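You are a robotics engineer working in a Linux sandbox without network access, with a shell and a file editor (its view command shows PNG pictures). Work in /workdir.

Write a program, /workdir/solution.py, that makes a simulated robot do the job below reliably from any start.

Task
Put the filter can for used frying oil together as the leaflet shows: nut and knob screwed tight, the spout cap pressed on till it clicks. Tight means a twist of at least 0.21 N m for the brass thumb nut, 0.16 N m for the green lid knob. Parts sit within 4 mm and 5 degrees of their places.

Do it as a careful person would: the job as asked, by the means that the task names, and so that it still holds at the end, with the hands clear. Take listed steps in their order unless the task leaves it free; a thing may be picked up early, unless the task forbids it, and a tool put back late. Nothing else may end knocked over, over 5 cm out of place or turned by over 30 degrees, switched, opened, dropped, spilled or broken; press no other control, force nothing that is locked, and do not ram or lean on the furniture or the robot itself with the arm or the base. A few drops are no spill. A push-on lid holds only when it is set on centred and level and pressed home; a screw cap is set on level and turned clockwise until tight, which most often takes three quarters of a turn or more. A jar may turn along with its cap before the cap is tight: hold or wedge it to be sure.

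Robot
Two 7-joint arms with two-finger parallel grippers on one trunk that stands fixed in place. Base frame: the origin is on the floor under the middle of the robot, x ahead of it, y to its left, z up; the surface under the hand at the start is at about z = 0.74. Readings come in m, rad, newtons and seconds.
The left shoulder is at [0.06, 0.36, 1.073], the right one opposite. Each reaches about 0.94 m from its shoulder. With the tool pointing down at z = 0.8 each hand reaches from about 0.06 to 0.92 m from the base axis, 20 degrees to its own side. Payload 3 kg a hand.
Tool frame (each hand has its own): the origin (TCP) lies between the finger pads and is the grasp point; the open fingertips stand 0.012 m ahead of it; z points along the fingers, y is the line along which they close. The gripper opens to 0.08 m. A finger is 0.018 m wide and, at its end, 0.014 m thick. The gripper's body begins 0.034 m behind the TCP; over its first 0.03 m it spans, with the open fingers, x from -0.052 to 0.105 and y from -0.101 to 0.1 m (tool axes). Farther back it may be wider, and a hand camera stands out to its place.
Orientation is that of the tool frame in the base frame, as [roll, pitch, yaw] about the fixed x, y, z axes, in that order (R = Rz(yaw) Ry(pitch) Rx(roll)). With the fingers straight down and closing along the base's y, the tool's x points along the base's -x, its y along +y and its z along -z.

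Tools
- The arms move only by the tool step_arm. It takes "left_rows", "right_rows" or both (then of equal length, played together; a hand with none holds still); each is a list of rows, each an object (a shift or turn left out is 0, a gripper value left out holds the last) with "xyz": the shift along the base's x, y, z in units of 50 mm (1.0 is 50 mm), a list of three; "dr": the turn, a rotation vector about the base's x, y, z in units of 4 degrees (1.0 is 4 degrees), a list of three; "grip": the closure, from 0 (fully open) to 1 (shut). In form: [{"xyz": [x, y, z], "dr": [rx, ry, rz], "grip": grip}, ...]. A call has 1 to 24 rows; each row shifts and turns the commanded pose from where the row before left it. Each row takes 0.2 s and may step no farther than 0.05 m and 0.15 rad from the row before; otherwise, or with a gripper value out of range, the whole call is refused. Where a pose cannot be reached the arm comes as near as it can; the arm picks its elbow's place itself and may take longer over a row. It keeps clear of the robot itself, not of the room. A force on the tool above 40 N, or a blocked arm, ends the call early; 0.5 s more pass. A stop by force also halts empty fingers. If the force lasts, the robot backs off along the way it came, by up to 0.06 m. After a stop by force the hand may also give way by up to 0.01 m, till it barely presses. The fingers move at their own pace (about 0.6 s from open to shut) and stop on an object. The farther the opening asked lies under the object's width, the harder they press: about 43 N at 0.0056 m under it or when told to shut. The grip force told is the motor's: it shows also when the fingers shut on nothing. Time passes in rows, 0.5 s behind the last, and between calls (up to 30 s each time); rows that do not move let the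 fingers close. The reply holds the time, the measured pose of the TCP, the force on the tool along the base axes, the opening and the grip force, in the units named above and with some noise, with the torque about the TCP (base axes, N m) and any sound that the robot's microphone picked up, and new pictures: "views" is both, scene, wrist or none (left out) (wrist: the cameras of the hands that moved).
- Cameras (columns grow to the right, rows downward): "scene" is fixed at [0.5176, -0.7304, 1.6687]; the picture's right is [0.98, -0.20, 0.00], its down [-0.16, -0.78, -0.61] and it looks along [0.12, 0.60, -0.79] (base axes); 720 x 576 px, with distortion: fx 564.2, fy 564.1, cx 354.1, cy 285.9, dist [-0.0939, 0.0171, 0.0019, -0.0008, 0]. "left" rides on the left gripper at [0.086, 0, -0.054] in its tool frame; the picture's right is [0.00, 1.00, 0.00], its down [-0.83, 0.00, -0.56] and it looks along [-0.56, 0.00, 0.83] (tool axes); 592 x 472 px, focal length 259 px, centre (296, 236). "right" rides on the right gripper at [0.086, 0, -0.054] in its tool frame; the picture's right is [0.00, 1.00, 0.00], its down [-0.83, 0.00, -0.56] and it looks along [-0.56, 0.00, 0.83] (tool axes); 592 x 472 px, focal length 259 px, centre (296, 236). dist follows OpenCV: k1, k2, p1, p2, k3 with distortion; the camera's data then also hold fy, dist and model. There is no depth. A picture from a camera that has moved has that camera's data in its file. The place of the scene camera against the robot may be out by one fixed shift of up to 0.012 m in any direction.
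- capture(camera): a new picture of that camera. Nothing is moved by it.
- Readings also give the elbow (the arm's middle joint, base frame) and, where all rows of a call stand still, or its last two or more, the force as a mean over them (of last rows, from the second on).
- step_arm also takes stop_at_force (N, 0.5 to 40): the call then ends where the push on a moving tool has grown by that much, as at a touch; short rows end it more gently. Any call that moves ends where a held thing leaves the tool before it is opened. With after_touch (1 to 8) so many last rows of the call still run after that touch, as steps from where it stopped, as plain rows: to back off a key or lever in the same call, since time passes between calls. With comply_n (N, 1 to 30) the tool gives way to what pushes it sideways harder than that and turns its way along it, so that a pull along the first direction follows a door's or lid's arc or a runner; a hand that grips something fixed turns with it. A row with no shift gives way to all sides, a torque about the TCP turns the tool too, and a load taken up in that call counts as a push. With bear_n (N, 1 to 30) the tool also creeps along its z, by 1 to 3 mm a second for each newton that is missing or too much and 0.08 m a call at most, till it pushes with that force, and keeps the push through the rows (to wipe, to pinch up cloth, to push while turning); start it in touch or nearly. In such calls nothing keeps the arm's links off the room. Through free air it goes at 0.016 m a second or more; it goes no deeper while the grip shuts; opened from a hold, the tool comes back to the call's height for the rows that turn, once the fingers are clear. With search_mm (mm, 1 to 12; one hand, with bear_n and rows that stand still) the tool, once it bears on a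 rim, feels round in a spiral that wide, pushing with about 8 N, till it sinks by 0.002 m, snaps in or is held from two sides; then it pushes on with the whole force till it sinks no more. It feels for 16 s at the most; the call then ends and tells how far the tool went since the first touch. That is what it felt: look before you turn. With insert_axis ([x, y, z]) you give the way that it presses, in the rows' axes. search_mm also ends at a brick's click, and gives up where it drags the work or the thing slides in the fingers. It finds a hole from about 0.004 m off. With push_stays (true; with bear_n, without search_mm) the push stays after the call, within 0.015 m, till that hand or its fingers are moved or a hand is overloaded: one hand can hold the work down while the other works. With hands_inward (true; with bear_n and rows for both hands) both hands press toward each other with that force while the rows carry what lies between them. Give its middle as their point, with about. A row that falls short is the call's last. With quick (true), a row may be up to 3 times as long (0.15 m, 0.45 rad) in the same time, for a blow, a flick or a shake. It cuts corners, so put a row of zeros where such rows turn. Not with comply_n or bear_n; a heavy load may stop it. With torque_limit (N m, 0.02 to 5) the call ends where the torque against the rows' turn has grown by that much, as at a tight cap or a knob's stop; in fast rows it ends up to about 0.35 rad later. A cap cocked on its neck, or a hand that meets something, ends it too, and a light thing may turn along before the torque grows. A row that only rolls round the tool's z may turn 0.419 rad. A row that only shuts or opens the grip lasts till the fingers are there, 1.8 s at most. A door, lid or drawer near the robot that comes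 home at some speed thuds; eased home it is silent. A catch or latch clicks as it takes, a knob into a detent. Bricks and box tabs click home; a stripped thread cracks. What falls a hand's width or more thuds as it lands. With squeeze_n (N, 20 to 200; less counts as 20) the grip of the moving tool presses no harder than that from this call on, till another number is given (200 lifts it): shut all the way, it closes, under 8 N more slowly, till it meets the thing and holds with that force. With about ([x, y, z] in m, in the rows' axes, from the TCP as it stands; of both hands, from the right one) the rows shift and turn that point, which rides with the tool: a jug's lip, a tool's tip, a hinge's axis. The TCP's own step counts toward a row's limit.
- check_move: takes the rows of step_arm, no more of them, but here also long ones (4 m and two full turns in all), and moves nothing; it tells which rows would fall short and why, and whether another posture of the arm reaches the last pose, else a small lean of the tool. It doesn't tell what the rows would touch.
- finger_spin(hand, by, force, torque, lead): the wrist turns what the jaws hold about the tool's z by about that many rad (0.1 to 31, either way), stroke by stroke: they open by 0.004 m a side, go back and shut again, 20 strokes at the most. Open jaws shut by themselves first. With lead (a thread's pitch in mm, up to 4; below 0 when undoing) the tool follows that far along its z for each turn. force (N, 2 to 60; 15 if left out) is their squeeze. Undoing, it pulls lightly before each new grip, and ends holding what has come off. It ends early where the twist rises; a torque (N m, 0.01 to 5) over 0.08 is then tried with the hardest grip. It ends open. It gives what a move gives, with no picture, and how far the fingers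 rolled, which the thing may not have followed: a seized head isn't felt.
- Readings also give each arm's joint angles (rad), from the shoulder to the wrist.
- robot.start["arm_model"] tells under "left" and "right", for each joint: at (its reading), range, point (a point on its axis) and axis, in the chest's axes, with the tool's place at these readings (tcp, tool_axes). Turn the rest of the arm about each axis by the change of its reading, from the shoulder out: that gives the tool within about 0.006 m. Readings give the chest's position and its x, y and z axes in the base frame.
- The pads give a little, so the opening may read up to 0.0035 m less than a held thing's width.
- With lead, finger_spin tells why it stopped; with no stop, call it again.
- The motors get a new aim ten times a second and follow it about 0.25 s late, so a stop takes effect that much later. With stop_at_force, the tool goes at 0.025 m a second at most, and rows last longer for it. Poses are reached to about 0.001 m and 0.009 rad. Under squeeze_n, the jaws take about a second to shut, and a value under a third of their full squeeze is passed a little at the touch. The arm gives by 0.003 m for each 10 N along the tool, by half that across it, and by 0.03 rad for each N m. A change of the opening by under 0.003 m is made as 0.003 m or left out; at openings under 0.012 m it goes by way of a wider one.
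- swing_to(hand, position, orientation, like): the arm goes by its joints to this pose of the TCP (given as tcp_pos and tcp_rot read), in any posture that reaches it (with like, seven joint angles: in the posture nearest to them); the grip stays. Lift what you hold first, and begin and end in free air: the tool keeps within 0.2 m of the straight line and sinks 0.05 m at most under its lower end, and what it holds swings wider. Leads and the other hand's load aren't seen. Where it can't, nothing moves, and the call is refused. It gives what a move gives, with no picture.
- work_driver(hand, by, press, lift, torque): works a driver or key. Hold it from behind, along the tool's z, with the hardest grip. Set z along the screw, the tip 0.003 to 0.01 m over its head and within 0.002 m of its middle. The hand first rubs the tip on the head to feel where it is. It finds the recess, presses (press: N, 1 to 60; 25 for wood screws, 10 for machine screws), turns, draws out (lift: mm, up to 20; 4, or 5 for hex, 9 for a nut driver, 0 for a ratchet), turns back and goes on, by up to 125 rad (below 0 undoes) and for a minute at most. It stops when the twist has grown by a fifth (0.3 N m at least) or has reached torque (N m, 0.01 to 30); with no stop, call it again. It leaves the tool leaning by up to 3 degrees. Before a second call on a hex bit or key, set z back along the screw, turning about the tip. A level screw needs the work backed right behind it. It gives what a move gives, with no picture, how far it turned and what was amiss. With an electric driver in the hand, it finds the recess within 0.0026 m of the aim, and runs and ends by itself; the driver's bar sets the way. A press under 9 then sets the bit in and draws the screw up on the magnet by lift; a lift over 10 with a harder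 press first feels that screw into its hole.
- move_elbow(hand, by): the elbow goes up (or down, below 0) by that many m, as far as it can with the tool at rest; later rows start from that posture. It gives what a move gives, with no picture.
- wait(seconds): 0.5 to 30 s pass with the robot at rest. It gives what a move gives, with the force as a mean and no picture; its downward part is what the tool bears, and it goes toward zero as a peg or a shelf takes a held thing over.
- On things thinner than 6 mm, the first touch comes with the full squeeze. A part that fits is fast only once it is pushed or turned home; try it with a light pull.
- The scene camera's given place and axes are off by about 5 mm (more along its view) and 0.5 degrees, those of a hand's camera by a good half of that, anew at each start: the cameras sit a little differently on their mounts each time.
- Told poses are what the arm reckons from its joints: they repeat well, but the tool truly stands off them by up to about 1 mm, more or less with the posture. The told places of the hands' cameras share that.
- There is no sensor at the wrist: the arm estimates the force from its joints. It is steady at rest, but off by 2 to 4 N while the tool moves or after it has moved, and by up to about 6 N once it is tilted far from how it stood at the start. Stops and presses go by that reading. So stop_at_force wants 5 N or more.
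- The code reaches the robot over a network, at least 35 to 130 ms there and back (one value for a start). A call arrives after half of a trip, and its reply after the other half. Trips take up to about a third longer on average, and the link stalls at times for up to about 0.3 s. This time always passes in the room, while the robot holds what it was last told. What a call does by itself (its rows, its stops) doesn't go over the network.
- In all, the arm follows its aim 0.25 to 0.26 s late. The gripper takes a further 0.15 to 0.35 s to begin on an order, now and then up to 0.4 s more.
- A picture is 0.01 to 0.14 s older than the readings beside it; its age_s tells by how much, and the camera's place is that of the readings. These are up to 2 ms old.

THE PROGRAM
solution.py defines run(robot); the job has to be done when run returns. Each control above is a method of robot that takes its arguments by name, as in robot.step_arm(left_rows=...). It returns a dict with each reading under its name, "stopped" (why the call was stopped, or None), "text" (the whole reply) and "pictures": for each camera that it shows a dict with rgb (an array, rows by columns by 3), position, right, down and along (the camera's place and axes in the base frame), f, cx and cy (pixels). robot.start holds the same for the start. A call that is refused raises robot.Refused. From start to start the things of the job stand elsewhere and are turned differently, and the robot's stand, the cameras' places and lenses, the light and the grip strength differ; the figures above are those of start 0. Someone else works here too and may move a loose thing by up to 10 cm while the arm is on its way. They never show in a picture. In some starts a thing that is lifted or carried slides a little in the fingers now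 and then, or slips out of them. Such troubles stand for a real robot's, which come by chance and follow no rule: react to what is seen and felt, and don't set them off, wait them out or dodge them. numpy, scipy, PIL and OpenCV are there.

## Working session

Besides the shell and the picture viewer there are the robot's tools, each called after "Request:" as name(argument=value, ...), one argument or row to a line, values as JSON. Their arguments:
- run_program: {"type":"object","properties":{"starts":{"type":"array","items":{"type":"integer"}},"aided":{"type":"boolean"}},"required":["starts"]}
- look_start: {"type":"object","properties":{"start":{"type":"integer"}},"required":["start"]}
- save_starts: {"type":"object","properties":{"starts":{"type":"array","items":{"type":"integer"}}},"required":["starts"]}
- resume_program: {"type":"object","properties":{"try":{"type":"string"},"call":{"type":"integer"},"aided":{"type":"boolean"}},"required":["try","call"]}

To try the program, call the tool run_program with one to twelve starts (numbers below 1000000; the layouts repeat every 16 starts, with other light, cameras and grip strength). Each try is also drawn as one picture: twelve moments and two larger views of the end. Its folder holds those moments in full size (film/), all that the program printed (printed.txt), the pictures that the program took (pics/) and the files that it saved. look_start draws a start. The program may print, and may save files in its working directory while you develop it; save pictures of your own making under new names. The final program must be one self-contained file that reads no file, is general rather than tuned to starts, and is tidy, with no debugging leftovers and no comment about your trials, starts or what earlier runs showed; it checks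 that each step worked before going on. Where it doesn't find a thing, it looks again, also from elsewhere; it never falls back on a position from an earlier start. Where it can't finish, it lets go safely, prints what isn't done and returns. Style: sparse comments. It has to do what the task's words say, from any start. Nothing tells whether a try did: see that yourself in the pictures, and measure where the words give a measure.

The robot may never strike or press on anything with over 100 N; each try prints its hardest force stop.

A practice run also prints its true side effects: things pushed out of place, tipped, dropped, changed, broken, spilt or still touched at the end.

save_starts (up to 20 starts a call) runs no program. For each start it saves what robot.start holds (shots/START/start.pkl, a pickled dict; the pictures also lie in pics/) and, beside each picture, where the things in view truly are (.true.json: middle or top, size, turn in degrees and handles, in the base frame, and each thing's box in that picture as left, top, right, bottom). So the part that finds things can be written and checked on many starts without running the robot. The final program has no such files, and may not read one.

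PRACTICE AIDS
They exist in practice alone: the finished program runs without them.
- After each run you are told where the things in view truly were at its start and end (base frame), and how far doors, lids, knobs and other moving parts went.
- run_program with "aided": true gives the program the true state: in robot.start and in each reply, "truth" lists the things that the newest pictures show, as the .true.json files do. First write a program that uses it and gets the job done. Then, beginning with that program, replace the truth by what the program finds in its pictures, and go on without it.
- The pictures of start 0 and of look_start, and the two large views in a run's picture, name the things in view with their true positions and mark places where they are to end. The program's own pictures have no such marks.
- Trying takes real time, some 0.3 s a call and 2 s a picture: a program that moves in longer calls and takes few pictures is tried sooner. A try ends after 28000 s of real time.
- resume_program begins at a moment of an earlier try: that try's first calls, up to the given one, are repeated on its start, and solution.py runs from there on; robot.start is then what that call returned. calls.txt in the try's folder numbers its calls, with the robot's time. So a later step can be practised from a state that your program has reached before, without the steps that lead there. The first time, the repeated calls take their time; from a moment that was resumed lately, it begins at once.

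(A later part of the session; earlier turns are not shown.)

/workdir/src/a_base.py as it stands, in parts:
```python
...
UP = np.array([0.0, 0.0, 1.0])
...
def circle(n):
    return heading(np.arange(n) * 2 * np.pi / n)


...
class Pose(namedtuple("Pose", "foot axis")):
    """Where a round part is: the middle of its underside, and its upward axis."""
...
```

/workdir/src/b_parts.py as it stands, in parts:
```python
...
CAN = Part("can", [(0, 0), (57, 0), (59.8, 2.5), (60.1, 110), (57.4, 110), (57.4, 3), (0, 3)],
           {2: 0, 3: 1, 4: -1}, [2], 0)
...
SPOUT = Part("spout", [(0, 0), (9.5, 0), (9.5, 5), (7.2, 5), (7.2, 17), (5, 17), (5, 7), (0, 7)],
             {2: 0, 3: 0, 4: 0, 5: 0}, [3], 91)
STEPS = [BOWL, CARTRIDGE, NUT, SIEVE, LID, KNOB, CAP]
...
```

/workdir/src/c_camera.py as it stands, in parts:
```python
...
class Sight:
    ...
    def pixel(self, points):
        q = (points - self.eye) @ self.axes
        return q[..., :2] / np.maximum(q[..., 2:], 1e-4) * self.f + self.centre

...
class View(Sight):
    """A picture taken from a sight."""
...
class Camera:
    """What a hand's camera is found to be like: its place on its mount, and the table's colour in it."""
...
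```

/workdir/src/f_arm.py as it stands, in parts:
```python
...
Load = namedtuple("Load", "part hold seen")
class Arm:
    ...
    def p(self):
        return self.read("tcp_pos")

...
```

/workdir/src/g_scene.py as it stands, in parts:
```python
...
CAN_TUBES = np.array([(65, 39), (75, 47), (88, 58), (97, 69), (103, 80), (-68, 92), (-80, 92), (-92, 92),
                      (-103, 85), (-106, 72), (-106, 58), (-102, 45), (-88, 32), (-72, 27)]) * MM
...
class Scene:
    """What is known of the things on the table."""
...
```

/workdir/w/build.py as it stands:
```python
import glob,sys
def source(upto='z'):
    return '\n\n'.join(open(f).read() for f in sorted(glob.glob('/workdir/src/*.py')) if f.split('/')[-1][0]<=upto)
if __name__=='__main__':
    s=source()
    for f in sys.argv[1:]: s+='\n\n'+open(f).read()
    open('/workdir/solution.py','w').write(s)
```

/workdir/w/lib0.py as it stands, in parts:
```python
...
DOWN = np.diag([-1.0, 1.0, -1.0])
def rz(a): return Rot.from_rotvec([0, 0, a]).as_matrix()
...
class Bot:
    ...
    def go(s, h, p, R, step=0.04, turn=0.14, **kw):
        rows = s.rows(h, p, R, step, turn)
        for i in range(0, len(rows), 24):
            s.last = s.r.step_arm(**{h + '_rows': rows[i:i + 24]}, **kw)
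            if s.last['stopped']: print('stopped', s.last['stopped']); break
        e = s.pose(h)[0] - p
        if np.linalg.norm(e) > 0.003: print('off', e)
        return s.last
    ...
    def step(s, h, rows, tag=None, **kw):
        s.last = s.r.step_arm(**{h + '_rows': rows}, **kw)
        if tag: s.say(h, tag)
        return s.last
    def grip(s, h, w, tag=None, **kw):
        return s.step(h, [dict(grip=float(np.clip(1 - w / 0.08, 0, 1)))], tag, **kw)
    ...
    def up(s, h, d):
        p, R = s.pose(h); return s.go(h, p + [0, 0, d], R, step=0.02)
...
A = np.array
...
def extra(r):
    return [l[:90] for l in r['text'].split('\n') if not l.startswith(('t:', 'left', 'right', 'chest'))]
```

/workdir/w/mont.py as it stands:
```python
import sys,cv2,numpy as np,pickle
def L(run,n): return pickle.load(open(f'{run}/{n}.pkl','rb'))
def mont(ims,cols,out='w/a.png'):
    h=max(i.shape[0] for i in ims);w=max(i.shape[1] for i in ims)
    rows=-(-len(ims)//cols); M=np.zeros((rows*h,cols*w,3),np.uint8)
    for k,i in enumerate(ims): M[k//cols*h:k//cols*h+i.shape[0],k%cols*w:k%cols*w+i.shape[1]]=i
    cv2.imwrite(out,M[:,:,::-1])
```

```bash
cd /workdir && for s in 4 14; do awk '/PUT_IN/{n++} n>=3' runs/019_start$s/printed.txt | head -34 | cut -c1-200; done
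```

```text
[230 c130 v31] PUT_IN RIGHT
[246 c136 v33]   load hold [-0.4  0.   7.6] 0.0 seen [0.3 0.  7.9] 0.6 true [-0.   0.1  8.3] tilt 0.1/0 q 0.69 op 28.8 F 35.9
[246 c136 v33]   mate bowl err [0.8 0.4 0. ] tilt 0.0/0 seat [661.8 -32.5 852. ] q [np.float64(0.83), np.float64(0.71)]
[249 c138 v34]   load hold [-0.4  0.   7.6] 0.0 seen [0.3 0.  7.9] 0.6 true [-0.3  0.5  7.6] tilt 0.3/0 q 0.75 op 28.8 F 35.7
[249 c138 v34]   mate bowl err [0.5 0.5 0. ] tilt 0.0/0 seat [661.5 -32.5 852. ] q [np.float64(0.77), np.float64(0.75), np.float64(0.77)]
[260 c148 v34]   lowered to [0.3 0.6 7.9] F [-0.2 -1.3  2. ]
[267 c150 v34]   stroke 21 [662.1 -31.6 875.5] [-2.1 -0.8  6.4] 28.8 1.31 twist -0.04
[276 c154 v34] move_elbow {'hand': 'right', 'by': 0.3}
[288 c161 v34]   stroke 24 [662.6 -31.9 876.7] [-0.7 -5.8  9.2] 29.1 1.21 twist -0.01
[307 c171 v34]   stroke 24 [662.4 -32.2 875.5] [-0.4 -2.4  7.3] 29.1 1.24 twist -0.02
[325 c178 v34]   stroke 24 [662.4 -31.8 875.3] [-2.7 -3.2  5.9] 28.5 1.27 twist 0.03
[345 c188 v34]   stroke 24 [662.8 -32.8 874.5] [-1.3 -2.8  8.9] 29.5 1.27 twist 0.00
[364 c198 v34]   stroke 24 [662.4 -31.2 873.3] [-3.9 -3.4  8. ] 28.5 1.29 twist 0.01
[384 c208 v34]   stroke 24 [662.8 -31.9 872.6] [-2.9 -0.4  4.9] 29.1 1.3 twist -0.01
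[394 c212 v34] move_elbow {'hand': 'right', 'by': 0.3}
[406 c219 v34]   stroke 24 [662.6 -31.8 872. ] [-3.6 -2.   9.4] 29.1 1.25 twist -0.02
[426 c229 v34]   stroke 24 [662.8 -32.6 870.1] [-2.3 -1.5  8.6] 28.5 1.26 twist 0.08
[445 c239 v34]   stroke 24 [662.4 -32.2 870.2] [ 1.5 -2.2  8.4] 28.5 1.28 twist 0.07
[455 c243 v34] move_elbow {'hand': 'right', 'by': 0.3}
[466 c250 v34]   stroke 24 [663.5 -31.5 870.1] [-1.3 -3.7 10.1] 28.5 1.26 twist 0.11
[480 c259 v34]   stroke 9 [663.5 -30.9 870.3] [ 2.2 -0.1 14. ] 29.1 -0.15 twist 0.22
[488 c265 v34]   stroke 9 [663.4 -31.  870.4] [-0.4 -4.1 13.3] 28.5 -0.15 twist 0.23
[500 c274 v34]   stroke 9 [663.1 -31.1 870.2] [-3.5 -2.7 13.8] 29.5 -0.14 twist 0.19
[512 c283 v34]   stroke 9 [662.7 -30.5 870.3] [-0.4 -0.7 12.3] 28.5 -0.13 twist 0.15
[523 c292 v34]   stroke 9 [663.4 -30.7 870.3] [-1.4 -3.4 15.2] 28.5 -0.14 twist 0.21
[535 c301 v34]   stroke 9 [661.9 -31.2 870.5] [-4.1 -1.6 14.5] 29.1 -0.13 twist 0.30
[547 c310 v34]   stroke 9 [663.4 -30.4 870.4] [-0.7  1.  12.7] 28.5 -0.13 twist 0.29
[550 c313 v34] CHECK_FITTED RIGHT NUT
[558 c317 v36] !! Trouble the nut does not sit right ['assemble', 'fit_part', 'check_fitted']
nut: the nut does not sit right
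[558 c317 v36] PICK NUT
[558 c317 v36]   plan left lean 0 cost 2.3
[577 c324 v38] !! Lost the nut is not where it was ['fit_part', 'pick', 'measure_loose']
nut: the nut is not where it was
[240 c125 v31] PUT_IN RIGHT
[255 c131 v33]   load hold [0.1 0.  8. ] 0.0 seen [ 0.4 -0.   8.1] 0.6 true [0.8 0.4 7.9] tilt 0.1/0 q 0.7 op 28.8 F 27.0
[255 c131 v33]   mate bowl err [0.2 1.2 0. ] tilt 0.0/0 seat [681.3 -33.9 852. ] q [np.float64(0.81), np.float64(0.72)]
[258 c133 v34]   load hold [0.1 0.  8. ] 0.0 seen [ 0.4 -0.   8.1] 0.6 true [ 0.3 -0.2  7.8] tilt 0.1/0 q 0.72 op 28.8 F 27.0
[258 c133 v34]   mate bowl err [0.3 0.9 0. ] tilt 0.0/0 seat [681.3 -34.  852. ] q [np.float64(0.77), np.float64(0.76), np.float64(0.73)]
[270 c143 v34]   lowered to [0.2 0.2 7.8] F [-1.2 -3.4  1.5]
[277 c145 v34]   stroke 21 [681.3 -33.8 876. ] [-0.5 -3.4  7.7] 28.8 1.31 twist 0.01
[287 c149 v34] move_elbow {'hand': 'right', 'by': 0.3}
[299 c156 v34]   stroke 24 [681.7 -34.  877.7] [-1.7 -2.2  7.9] 29.3 1.21 twist -0.03
[317 c163 v34]   stroke 24 [682.  -34.  876.6] [-0.1 -3.1  6.9] 29.3 1.24 twist -0.03
[338 c173 v34]   stroke 24 [681.7 -33.5 875.8] [-1.7 -0.8  8. ] 28.7 1.27 twist -0.03
[358 c183 v34]   stroke 24 [682.3 -33.4 874.8] [-5.3 -4.   7.1] 29.4 1.28 twist -0.01
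[378 c191 v34]   stroke 24 [682.2 -34.2 873. ] [-2.1 -4.3  9.1] 28.7 1.28 twist 0.01
[388 c195 v34] move_elbow {'hand': 'right', 'by': 0.3}
[400 c202 v34]   stroke 24 [681.8 -33.  873. ] [-0.8 -1.2  7.8] 29.3 1.25 twist 0.00
[421 c212 v34]   stroke 24 [682.4 -33.3 871.9] [-2.2 -3.2  7.9] 29.3 1.27 twist 0.03
[440 c220 v34]   stroke 24 [681.9 -34.  871.4] [-0.2 -1.6  9.2] 28.7 1.28 twist 0.16
[452 c226 v34]   stroke 9 [682.8 -32.3 870.9] [-0.5 -1.8 15. ] 29.5 -0.14 twist 0.24
[462 c233 v34]   stroke 9 [681.9 -32.4 870.6] [-3.5 -2.7 15.1] 28.7 -0.14 twist 0.16
[472 c239 v34]   stroke 9 [681.7 -33.3 870.7] [-6.4 -4.  16.5] 28.7 -0.12 twist 0.03
[479 c242 v34] move_elbow {'hand': 'right', 'by': 0.3}
[491 c249 v34]   stroke 24 [683.  -35.8 870.5] [-1.  -6.2  8.9] 29.4 1.13 twist 0.12
[506 c258 v34]   stroke 9 [682.6 -34.1 870.5] [-4.  -4.6 13.5] 28.7 -0.3 twist 0.29
[518 c267 v34]   stroke 9 [683.1 -33.1 870.5] [-1.3 -3.5 16.4] 29.5 -0.28 twist 0.23
[531 c276 v34]   stroke 9 [682.1 -32.5 870.8] [-5.4 -3.9 15.3] 28.7 -0.27 twist 0.22
[542 c285 v34]   stroke 9 [682.8 -33.1 866.2] [-3.  -4.7 15.8] 29.2 -0.24 twist 0.22
[554 c293 v34]   stroke 9 [682.9 -32.5 870.6] [-2.4 -1.4 14.5] 28.7 -0.23 twist 0.21
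[566 c302 v34]   stroke 9 [683.3 -32.  870.4] [-2.8 -0.9 15.4] 29.3 -0.22 twist 0.22
[578 c311 v34]   stroke 9 [681.6 -31.8 870.5] [-2.4 -1.8 11.7] 28.7 -0.21 twist 0.32
[590 c320 v34]   stroke 9 [681.7 -32.5 870.5] [-6.2 -0.9 16.4] 29.4 -0.2 twist 0.32
[594 c323 v34] CHECK_FITTED RIGHT NUT
[602 c327 v36] !! Trouble the nut does not sit right ['assemble', 'fit_part', 'check_fitted']
nut: the nut does not sit right
[602 c327 v36] PICK NUT
```

```bash
cd /workdir && sed -n 305,316p runs/019_start4/calls.txt | cut -c1-200; cat w/lib0.py > solution.py; cat >> solution.py <<'E'
def run(robot):
    b=Bot(robot); h='right'
    out=open('dbg.txt','w')
    def P(*a): print(*a,file=out,flush=True)
    mid=A([.6635,-.031,.8715]); brg=np.arctan2(mid[1]+.36,mid[0]-.06)
    R=rz(brg+.785+.4)@DOWN
    def yaws():
        tr=robot.capture(camera='scene')['truth']
        return [(t['name'][-4:],t['yaw']) for t in tr if any(n in t['name'] for n in('cream','bowl','nut'))]
    b.grip(h,.044); b.up(h,.012)
    for press,limit,shut in [(0,.08,0),(0,.12,0),(0,.16,0),(8,.15,1),(8,.2,1),(8,.25,1),(15,.25,1),(15,.3,1),(15,.35,1),(15,.4,1),(15,.45,1),(22,.35,1),(22,.4,1),(22,.45,1),(22,.5,1),(22,.55,1)]:
        b.go(h,mid+[0,0,.004],rz(.15)@R); b.go(h,mid,R); b.go(h,mid,R)
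        t0=b.last[h+'_ft_torque'][2]
        if shut: b.grip(h,0)
        t1=b.last[h+'_ft_torque'][2]
        y0=b.last[h+'_tcp_rot'][2]
        kw=dict(bear_n=press) if press else {}
        r=b.step(h,[dict()]*4+[dict(dr=[0,0,-.6])]*20,torque_limit=limit,**kw)
        t2=r[h+'_ft_torque'][2]; y1=r[h+'_tcp_rot'][2]; ex=extra(r); z=r[h+'_tcp_pos']; F=r[h+'_contact_force']
        b.grip(h,.044); t3=b.last[h+'_ft_torque'][2]
        b.up(h,.012)
        P(press,limit,'turned %.0f'%np.degrees((y0-y1+np.pi)%(2*np.pi)-np.pi),'Tz',t0,t1,t2,t3,z,F,[e[:40] for e in ex],yaws())
E
```

```text
305 539.4 s step_arm
306 540.2 s step_arm
307 540.9 s step_arm
308 542.6 s step_arm
309 544.9 s step_arm
310 546.9 s step_arm
311 547.9 s step_arm
312 548.6 s step_arm
313 550.2 s step_arm
314 551.9 s step_arm
315 552.6 s step_arm
316 557.1 s step_arm
```

Request:
resume_program(
  try="019_start4",
  call=311,
  aided=true,
)

```text
start 4: the program ran to its end; ended at 724 s after 127 calls; force stops 0; side effects: none; picture: runs/020_start4/film.png
truly, at the start (base frame, m): cream oil can middle [0.661, -0.034, 0.795], turned -87.0 degrees; filter bowl middle [0.773, 0.249, 0.788], turned 44.0 degrees; filter cartridge middle [0.494, -0.078, 0.754], turned 89.0 degrees; mesh sieve middle [0.73, -0.366, 0.761], turned 3.0 degrees; oil can lid middle [0.52, 0.208, 0.766], turned 164.0 degrees; brass thumb nut middle [0.535, -0.333, 0.757], turned 90.0 degrees; green lid knob middle [0.577, -0.451, 0.755], turned 129.0 degrees; spout cap middle [0.564, -0.1, 0.749], turned -159.0 degrees; green drying board middle [0.626, 0.215, 0.744], turned -89.0 degrees; purple drying board middle [0.655, -0.278, 0.744], turned -90.0 degrees; filter can leaflet middle [0.924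, -0.316, 0.873], turned -92.0 degrees
truly, at the end (base frame, m): cream oil can middle [0.664, -0.026, 0.795], turned -101.0 degrees; filter bowl middle [0.665, -0.023, 0.86], turned -165.0 degrees; filter cartridge middle [0.664, -0.023, 0.838], turned -59.0 degrees; mesh sieve middle [0.73, -0.366, 0.761], turned 3.0 degrees; oil can lid middle [0.52, 0.208, 0.766], turned 164.0 degrees; brass thumb nut middle [0.665, -0.023, 0.861], turned 23.0 degrees; green lid knob middle [0.577, -0.451, 0.755], turned 129.0 degrees; spout cap middle [0.564, -0.1, 0.749], turned -159.0 degrees; purple drying board middle [0.655, -0.278, 0.744], turned -90.0 degrees; green drying board middle [0.626, 0.215, 0.744], turned -89.0 degrees; filter can leaflet middle [0.924, -0.316, 0.873], turned -92.0 degrees
off [-0.0006 -0.001  -0.0077]
off [-0.001  -0.0015 -0.0092]
```

```bash
cd /workdir && cut -c1-260 runs/020_start4/dbg.txt
```

```text
0 0.08 turned 48 Tz 0.02 0.02 -0.1 -0.1 [0.6631, -0.0307, 0.8714] [-0.3, -1.9, 1.1] [] [(' can', -94.0), ('bowl', -77.0), (' nut', 114.0)]
0 0.12 turned 33 Tz -0.1 -0.1 0.05 0.05 [0.6639, -0.0301, 0.8714] [0.8, -0.9, 1.7] ['stopped in row 19 (right hand): the torq'] [(' can', -94.0), ('bowl', -77.0), (' nut', 114.0)]
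0 0.16 turned 48 Tz 0.0 0.0 0.09 0.09 [0.6638, -0.0311, 0.8715] [0.6, -2.4, 0.4] [] [(' can', -94.0), ('bowl', -77.0), (' nut', 114.0)]
8 0.15 turned 2 Tz -0.07 -0.14 -0.1 -0.13 [0.6644, -0.0304, 0.8716] [-0.4, 0.2, 2.0] ['stopped in row 7 (right hand): the torqu'] [(' can', -94.0), ('bowl', -80.0), (' nut', 111.0)]
8 0.2 turned 6 Tz -0.03 -0.05 -0.08 -0.04 [0.6638, -0.0305, 0.8706] [0.9, -0.5, 1.9] ['stopped in row 8 (right hand): the torqu'] [(' can', -94.0), ('bowl', -84.0), (' nut', 107.0)]
8 0.25 turned 11 Tz -0.14 -0.08 -0.05 -0.04 [0.6639, -0.0309, 0.871] [-0.5, -2.9, 3.0] ['stopped in row 10 (right hand): the torq'] [(' can', -94.0), ('bowl', -91.0), (' nut', 100.0)]
15 0.25 turned 11 Tz -0.08 -0.04 -0.02 -0.02 [0.6639, -0.0311, 0.8703] [-0.8, -2.2, 2.2] ['stopped in row 10 (right hand): the torq'] [(' can', -94.0), ('bowl', -91.0), (' nut', 100.0)]
15 0.3 turned 11 Tz 0.0 -0.01 -0.04 -0.07 [0.6644, -0.0312, 0.8705] [1.5, -0.8, -0.3] ['stopped in row 11 (right hand): the torq'] [(' can', -94.0), ('bowl', -92.0), (' nut', 99.0)]
15 0.35 turned 26 Tz 0.04 0.04 0.06 0.04 [0.6641, -0.0302, 0.8702] [-1.8, -1.1, 2.0] ['stopped in row 16 (right hand): the torq'] [(' can', -94.0), ('bowl', -103.0), (' nut', 87.0)]
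15 0.4 turned 47 Tz 0.09 0.11 0.27 -0.04 [0.6638, -0.0296, 0.8702] [-2.0, -0.7, 14.7] [] [(' can', -95.0), ('bowl', -125.0), (' nut', 64.0)]
15 0.45 turned 47 Tz -0.06 -0.08 0.33 -0.04 [0.665, -0.0295, 0.8703] [-2.3, -1.4, 15.9] [] [(' can', -97.0), ('bowl', -153.0), (' nut', 36.0)]
22 0.35 turned 17 Tz 0.02 -0.04 0.03 0.03 [0.6653, -0.0302, 0.8701] [-0.7, 0.5, 2.6] ['stopped in row 13 (right hand): the torq'] [(' can', -97.0), ('bowl', -154.0), (' nut', 35.0)]
22 0.4 turned 20 Tz 0.01 0.03 -0.06 -0.04 [0.6651, -0.0303, 0.8702] [-2.0, -1.1, 0.8] ['stopped in row 14 (right hand): the torq'] [(' can', -99.0), ('bowl', -156.0), (' nut', 33.0)]
22 0.45 turned 22 Tz -0.02 -0.06 0.05 0.01 [0.6646, -0.0295, 0.8703] [-3.1, -1.3, 4.2] ['stopped in row 15 (right hand): the torq'] [(' can', -99.0), ('bowl', -158.0), (' nut', 30.0)]
22 0.5 turned 26 Tz -0.05 -0.07 0.11 0.06 [0.6649, -0.0298, 0.8703] [1.5, -0.7, 2.3] ['stopped in row 16 (right hand): the torq'] [(' can', -100.0), ('bowl', -161.0), (' nut', 27.0)]
22 0.55 turned 8 Tz -0.08 -0.09 -0.1 -0.11 [0.6644, -0.0313, 0.8703] [0.8, -0.5, 2.8] ['stopped in row 9 (right hand): the torqu'] [(' can', -101.0), ('bowl', -165.0), (' nut', 23.0)]
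```

```bash
cd /workdir/w && cat > dbg.py <<'E'
from off import *
import os
PARTS={p.name:p for p in STEPS+[CAN,SPOUT]}
def load(run):
    d=pickle.load(open(f'/workdir/runs/{run}/dbg.pkl','rb'))
    files=[f for f in sorted(glob.glob(f'/workdir/runs/{run}/pics/*.png'),key=lambda f:int(os.path.basename(f).split('_')[0])) if not os.path.basename(f).startswith('000')]
    assert len(files)==len(d['log']),(len(files),len(d['log']))
    cams={}
    class L:
        def __len__(s): return len(files)
        def __getitem__(s,i):
            e=d['log'][i]; rgb=cv2.imread(files[i])[...,::-1].copy(); h=e['hand']
            if h not in cams:
                cams[h]=Camera(dict(f=e['f'],cx=e['centre'][0]+.5,cy=e['centre'][1]+.5,rgb=rgb)); cams[h].shift,cams[h].grey=d['cams'][h]
            ld=e['load'] and Load(PARTS[e['load'][0]],Pose(*e['load'][1]),Pose(*e['load'][2]))
            v=View(rgb,cams[h],e['p'],e['R'],e['opening'],ld); v.rgb=rgb; v.e=e
            sc=Scene(); sc.boards,sc.leaflet,sc.spout=d['boards'],d['leaflet'],e['spout']; sc.poses={PARTS[k]:Pose(*p) for k,p in e['poses'].items()}; sc.fitted=[PARTS[k] for k in e['fitted']]; v.scene=sc
            return v
    return L(),d
def sheet(ims,cols,path='/workdir/w/a.png'):
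    ims=list(ims)
    while len(ims)%cols: ims.append(np.zeros_like(ims[0]))
    cv2.imwrite(path,np.vstack([np.hstack(ims[i:i+cols]) for i in range(0,len(ims),cols)])[...,::-1])
E
cat > t.py <<'E'
from dbg import *
V,d=load('019_start3')
ims=[]
for i in (11,12,14,15,34,35,57,58,67,68,2,5):
    v=V[i]; im=v.rgb.copy(); sc=v.scene
    if sc.spout is not None:
        for q in v.pixel(sc.poses[CAN].foot+CAN_TUBES[:,:1]*sc.spout+CAN_TUBES[:,1:]*UP): cv2.circle(im,tuple(int(x) for x in q),1,(255,0,0),-1)
    ims.append(np.ascontiguousarray(im[::-1,::-1]))
sheet([cv2.resize(i,(474,378)) for i in ims[:9]],3)
E
python t.py
```

```text
(no output)
```

View /workdir/w/a.png

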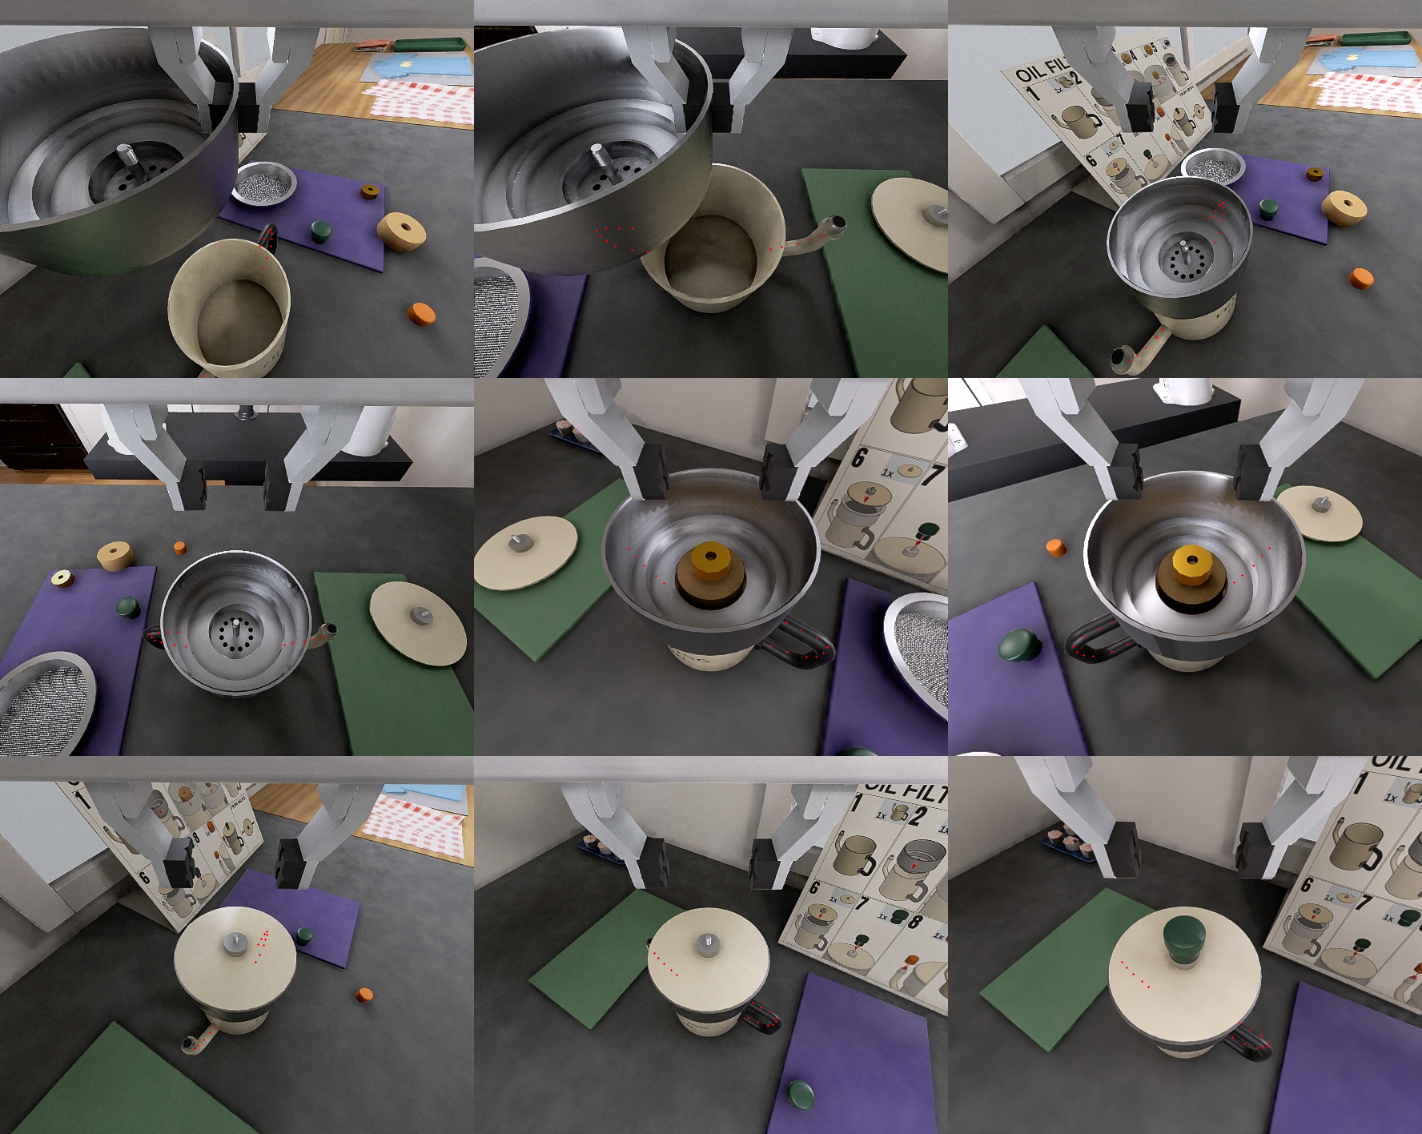

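```bash
cd /workdir && ls && wc -l src/*.py w/*.py
```

```text
pics
runs
shots
solution.py
src
start0
w
    89 src/a_base.py
    93 src/b_parts.py
   184 src/c_camera.py
    63 src/d_fit.py
   165 src/e_find.py
   138 src/f_arm.py
    87 src/g_scene.py
   176 src/h_plan.py
   407 src/i_job.py
     7 w/build.py
    53 w/bundle.py
    11 w/cal1.py
    59 w/collect.py
    23 w/dbg.py
    89 w/debug.py
     3 w/ed.py
    33 w/fing2.py
    83 w/fingfit.py
    11 w/fz.py
    45 w/geo.py
    69 w/lib0.py
     7 w/mont.py
    28 w/off.py
     9 w/ov1.py
    16 w/ov2.py
    21 w/ov3.py
    12 w/ov4.py
    22 w/plantest.py
     9 w/t.py
  2012 total
```

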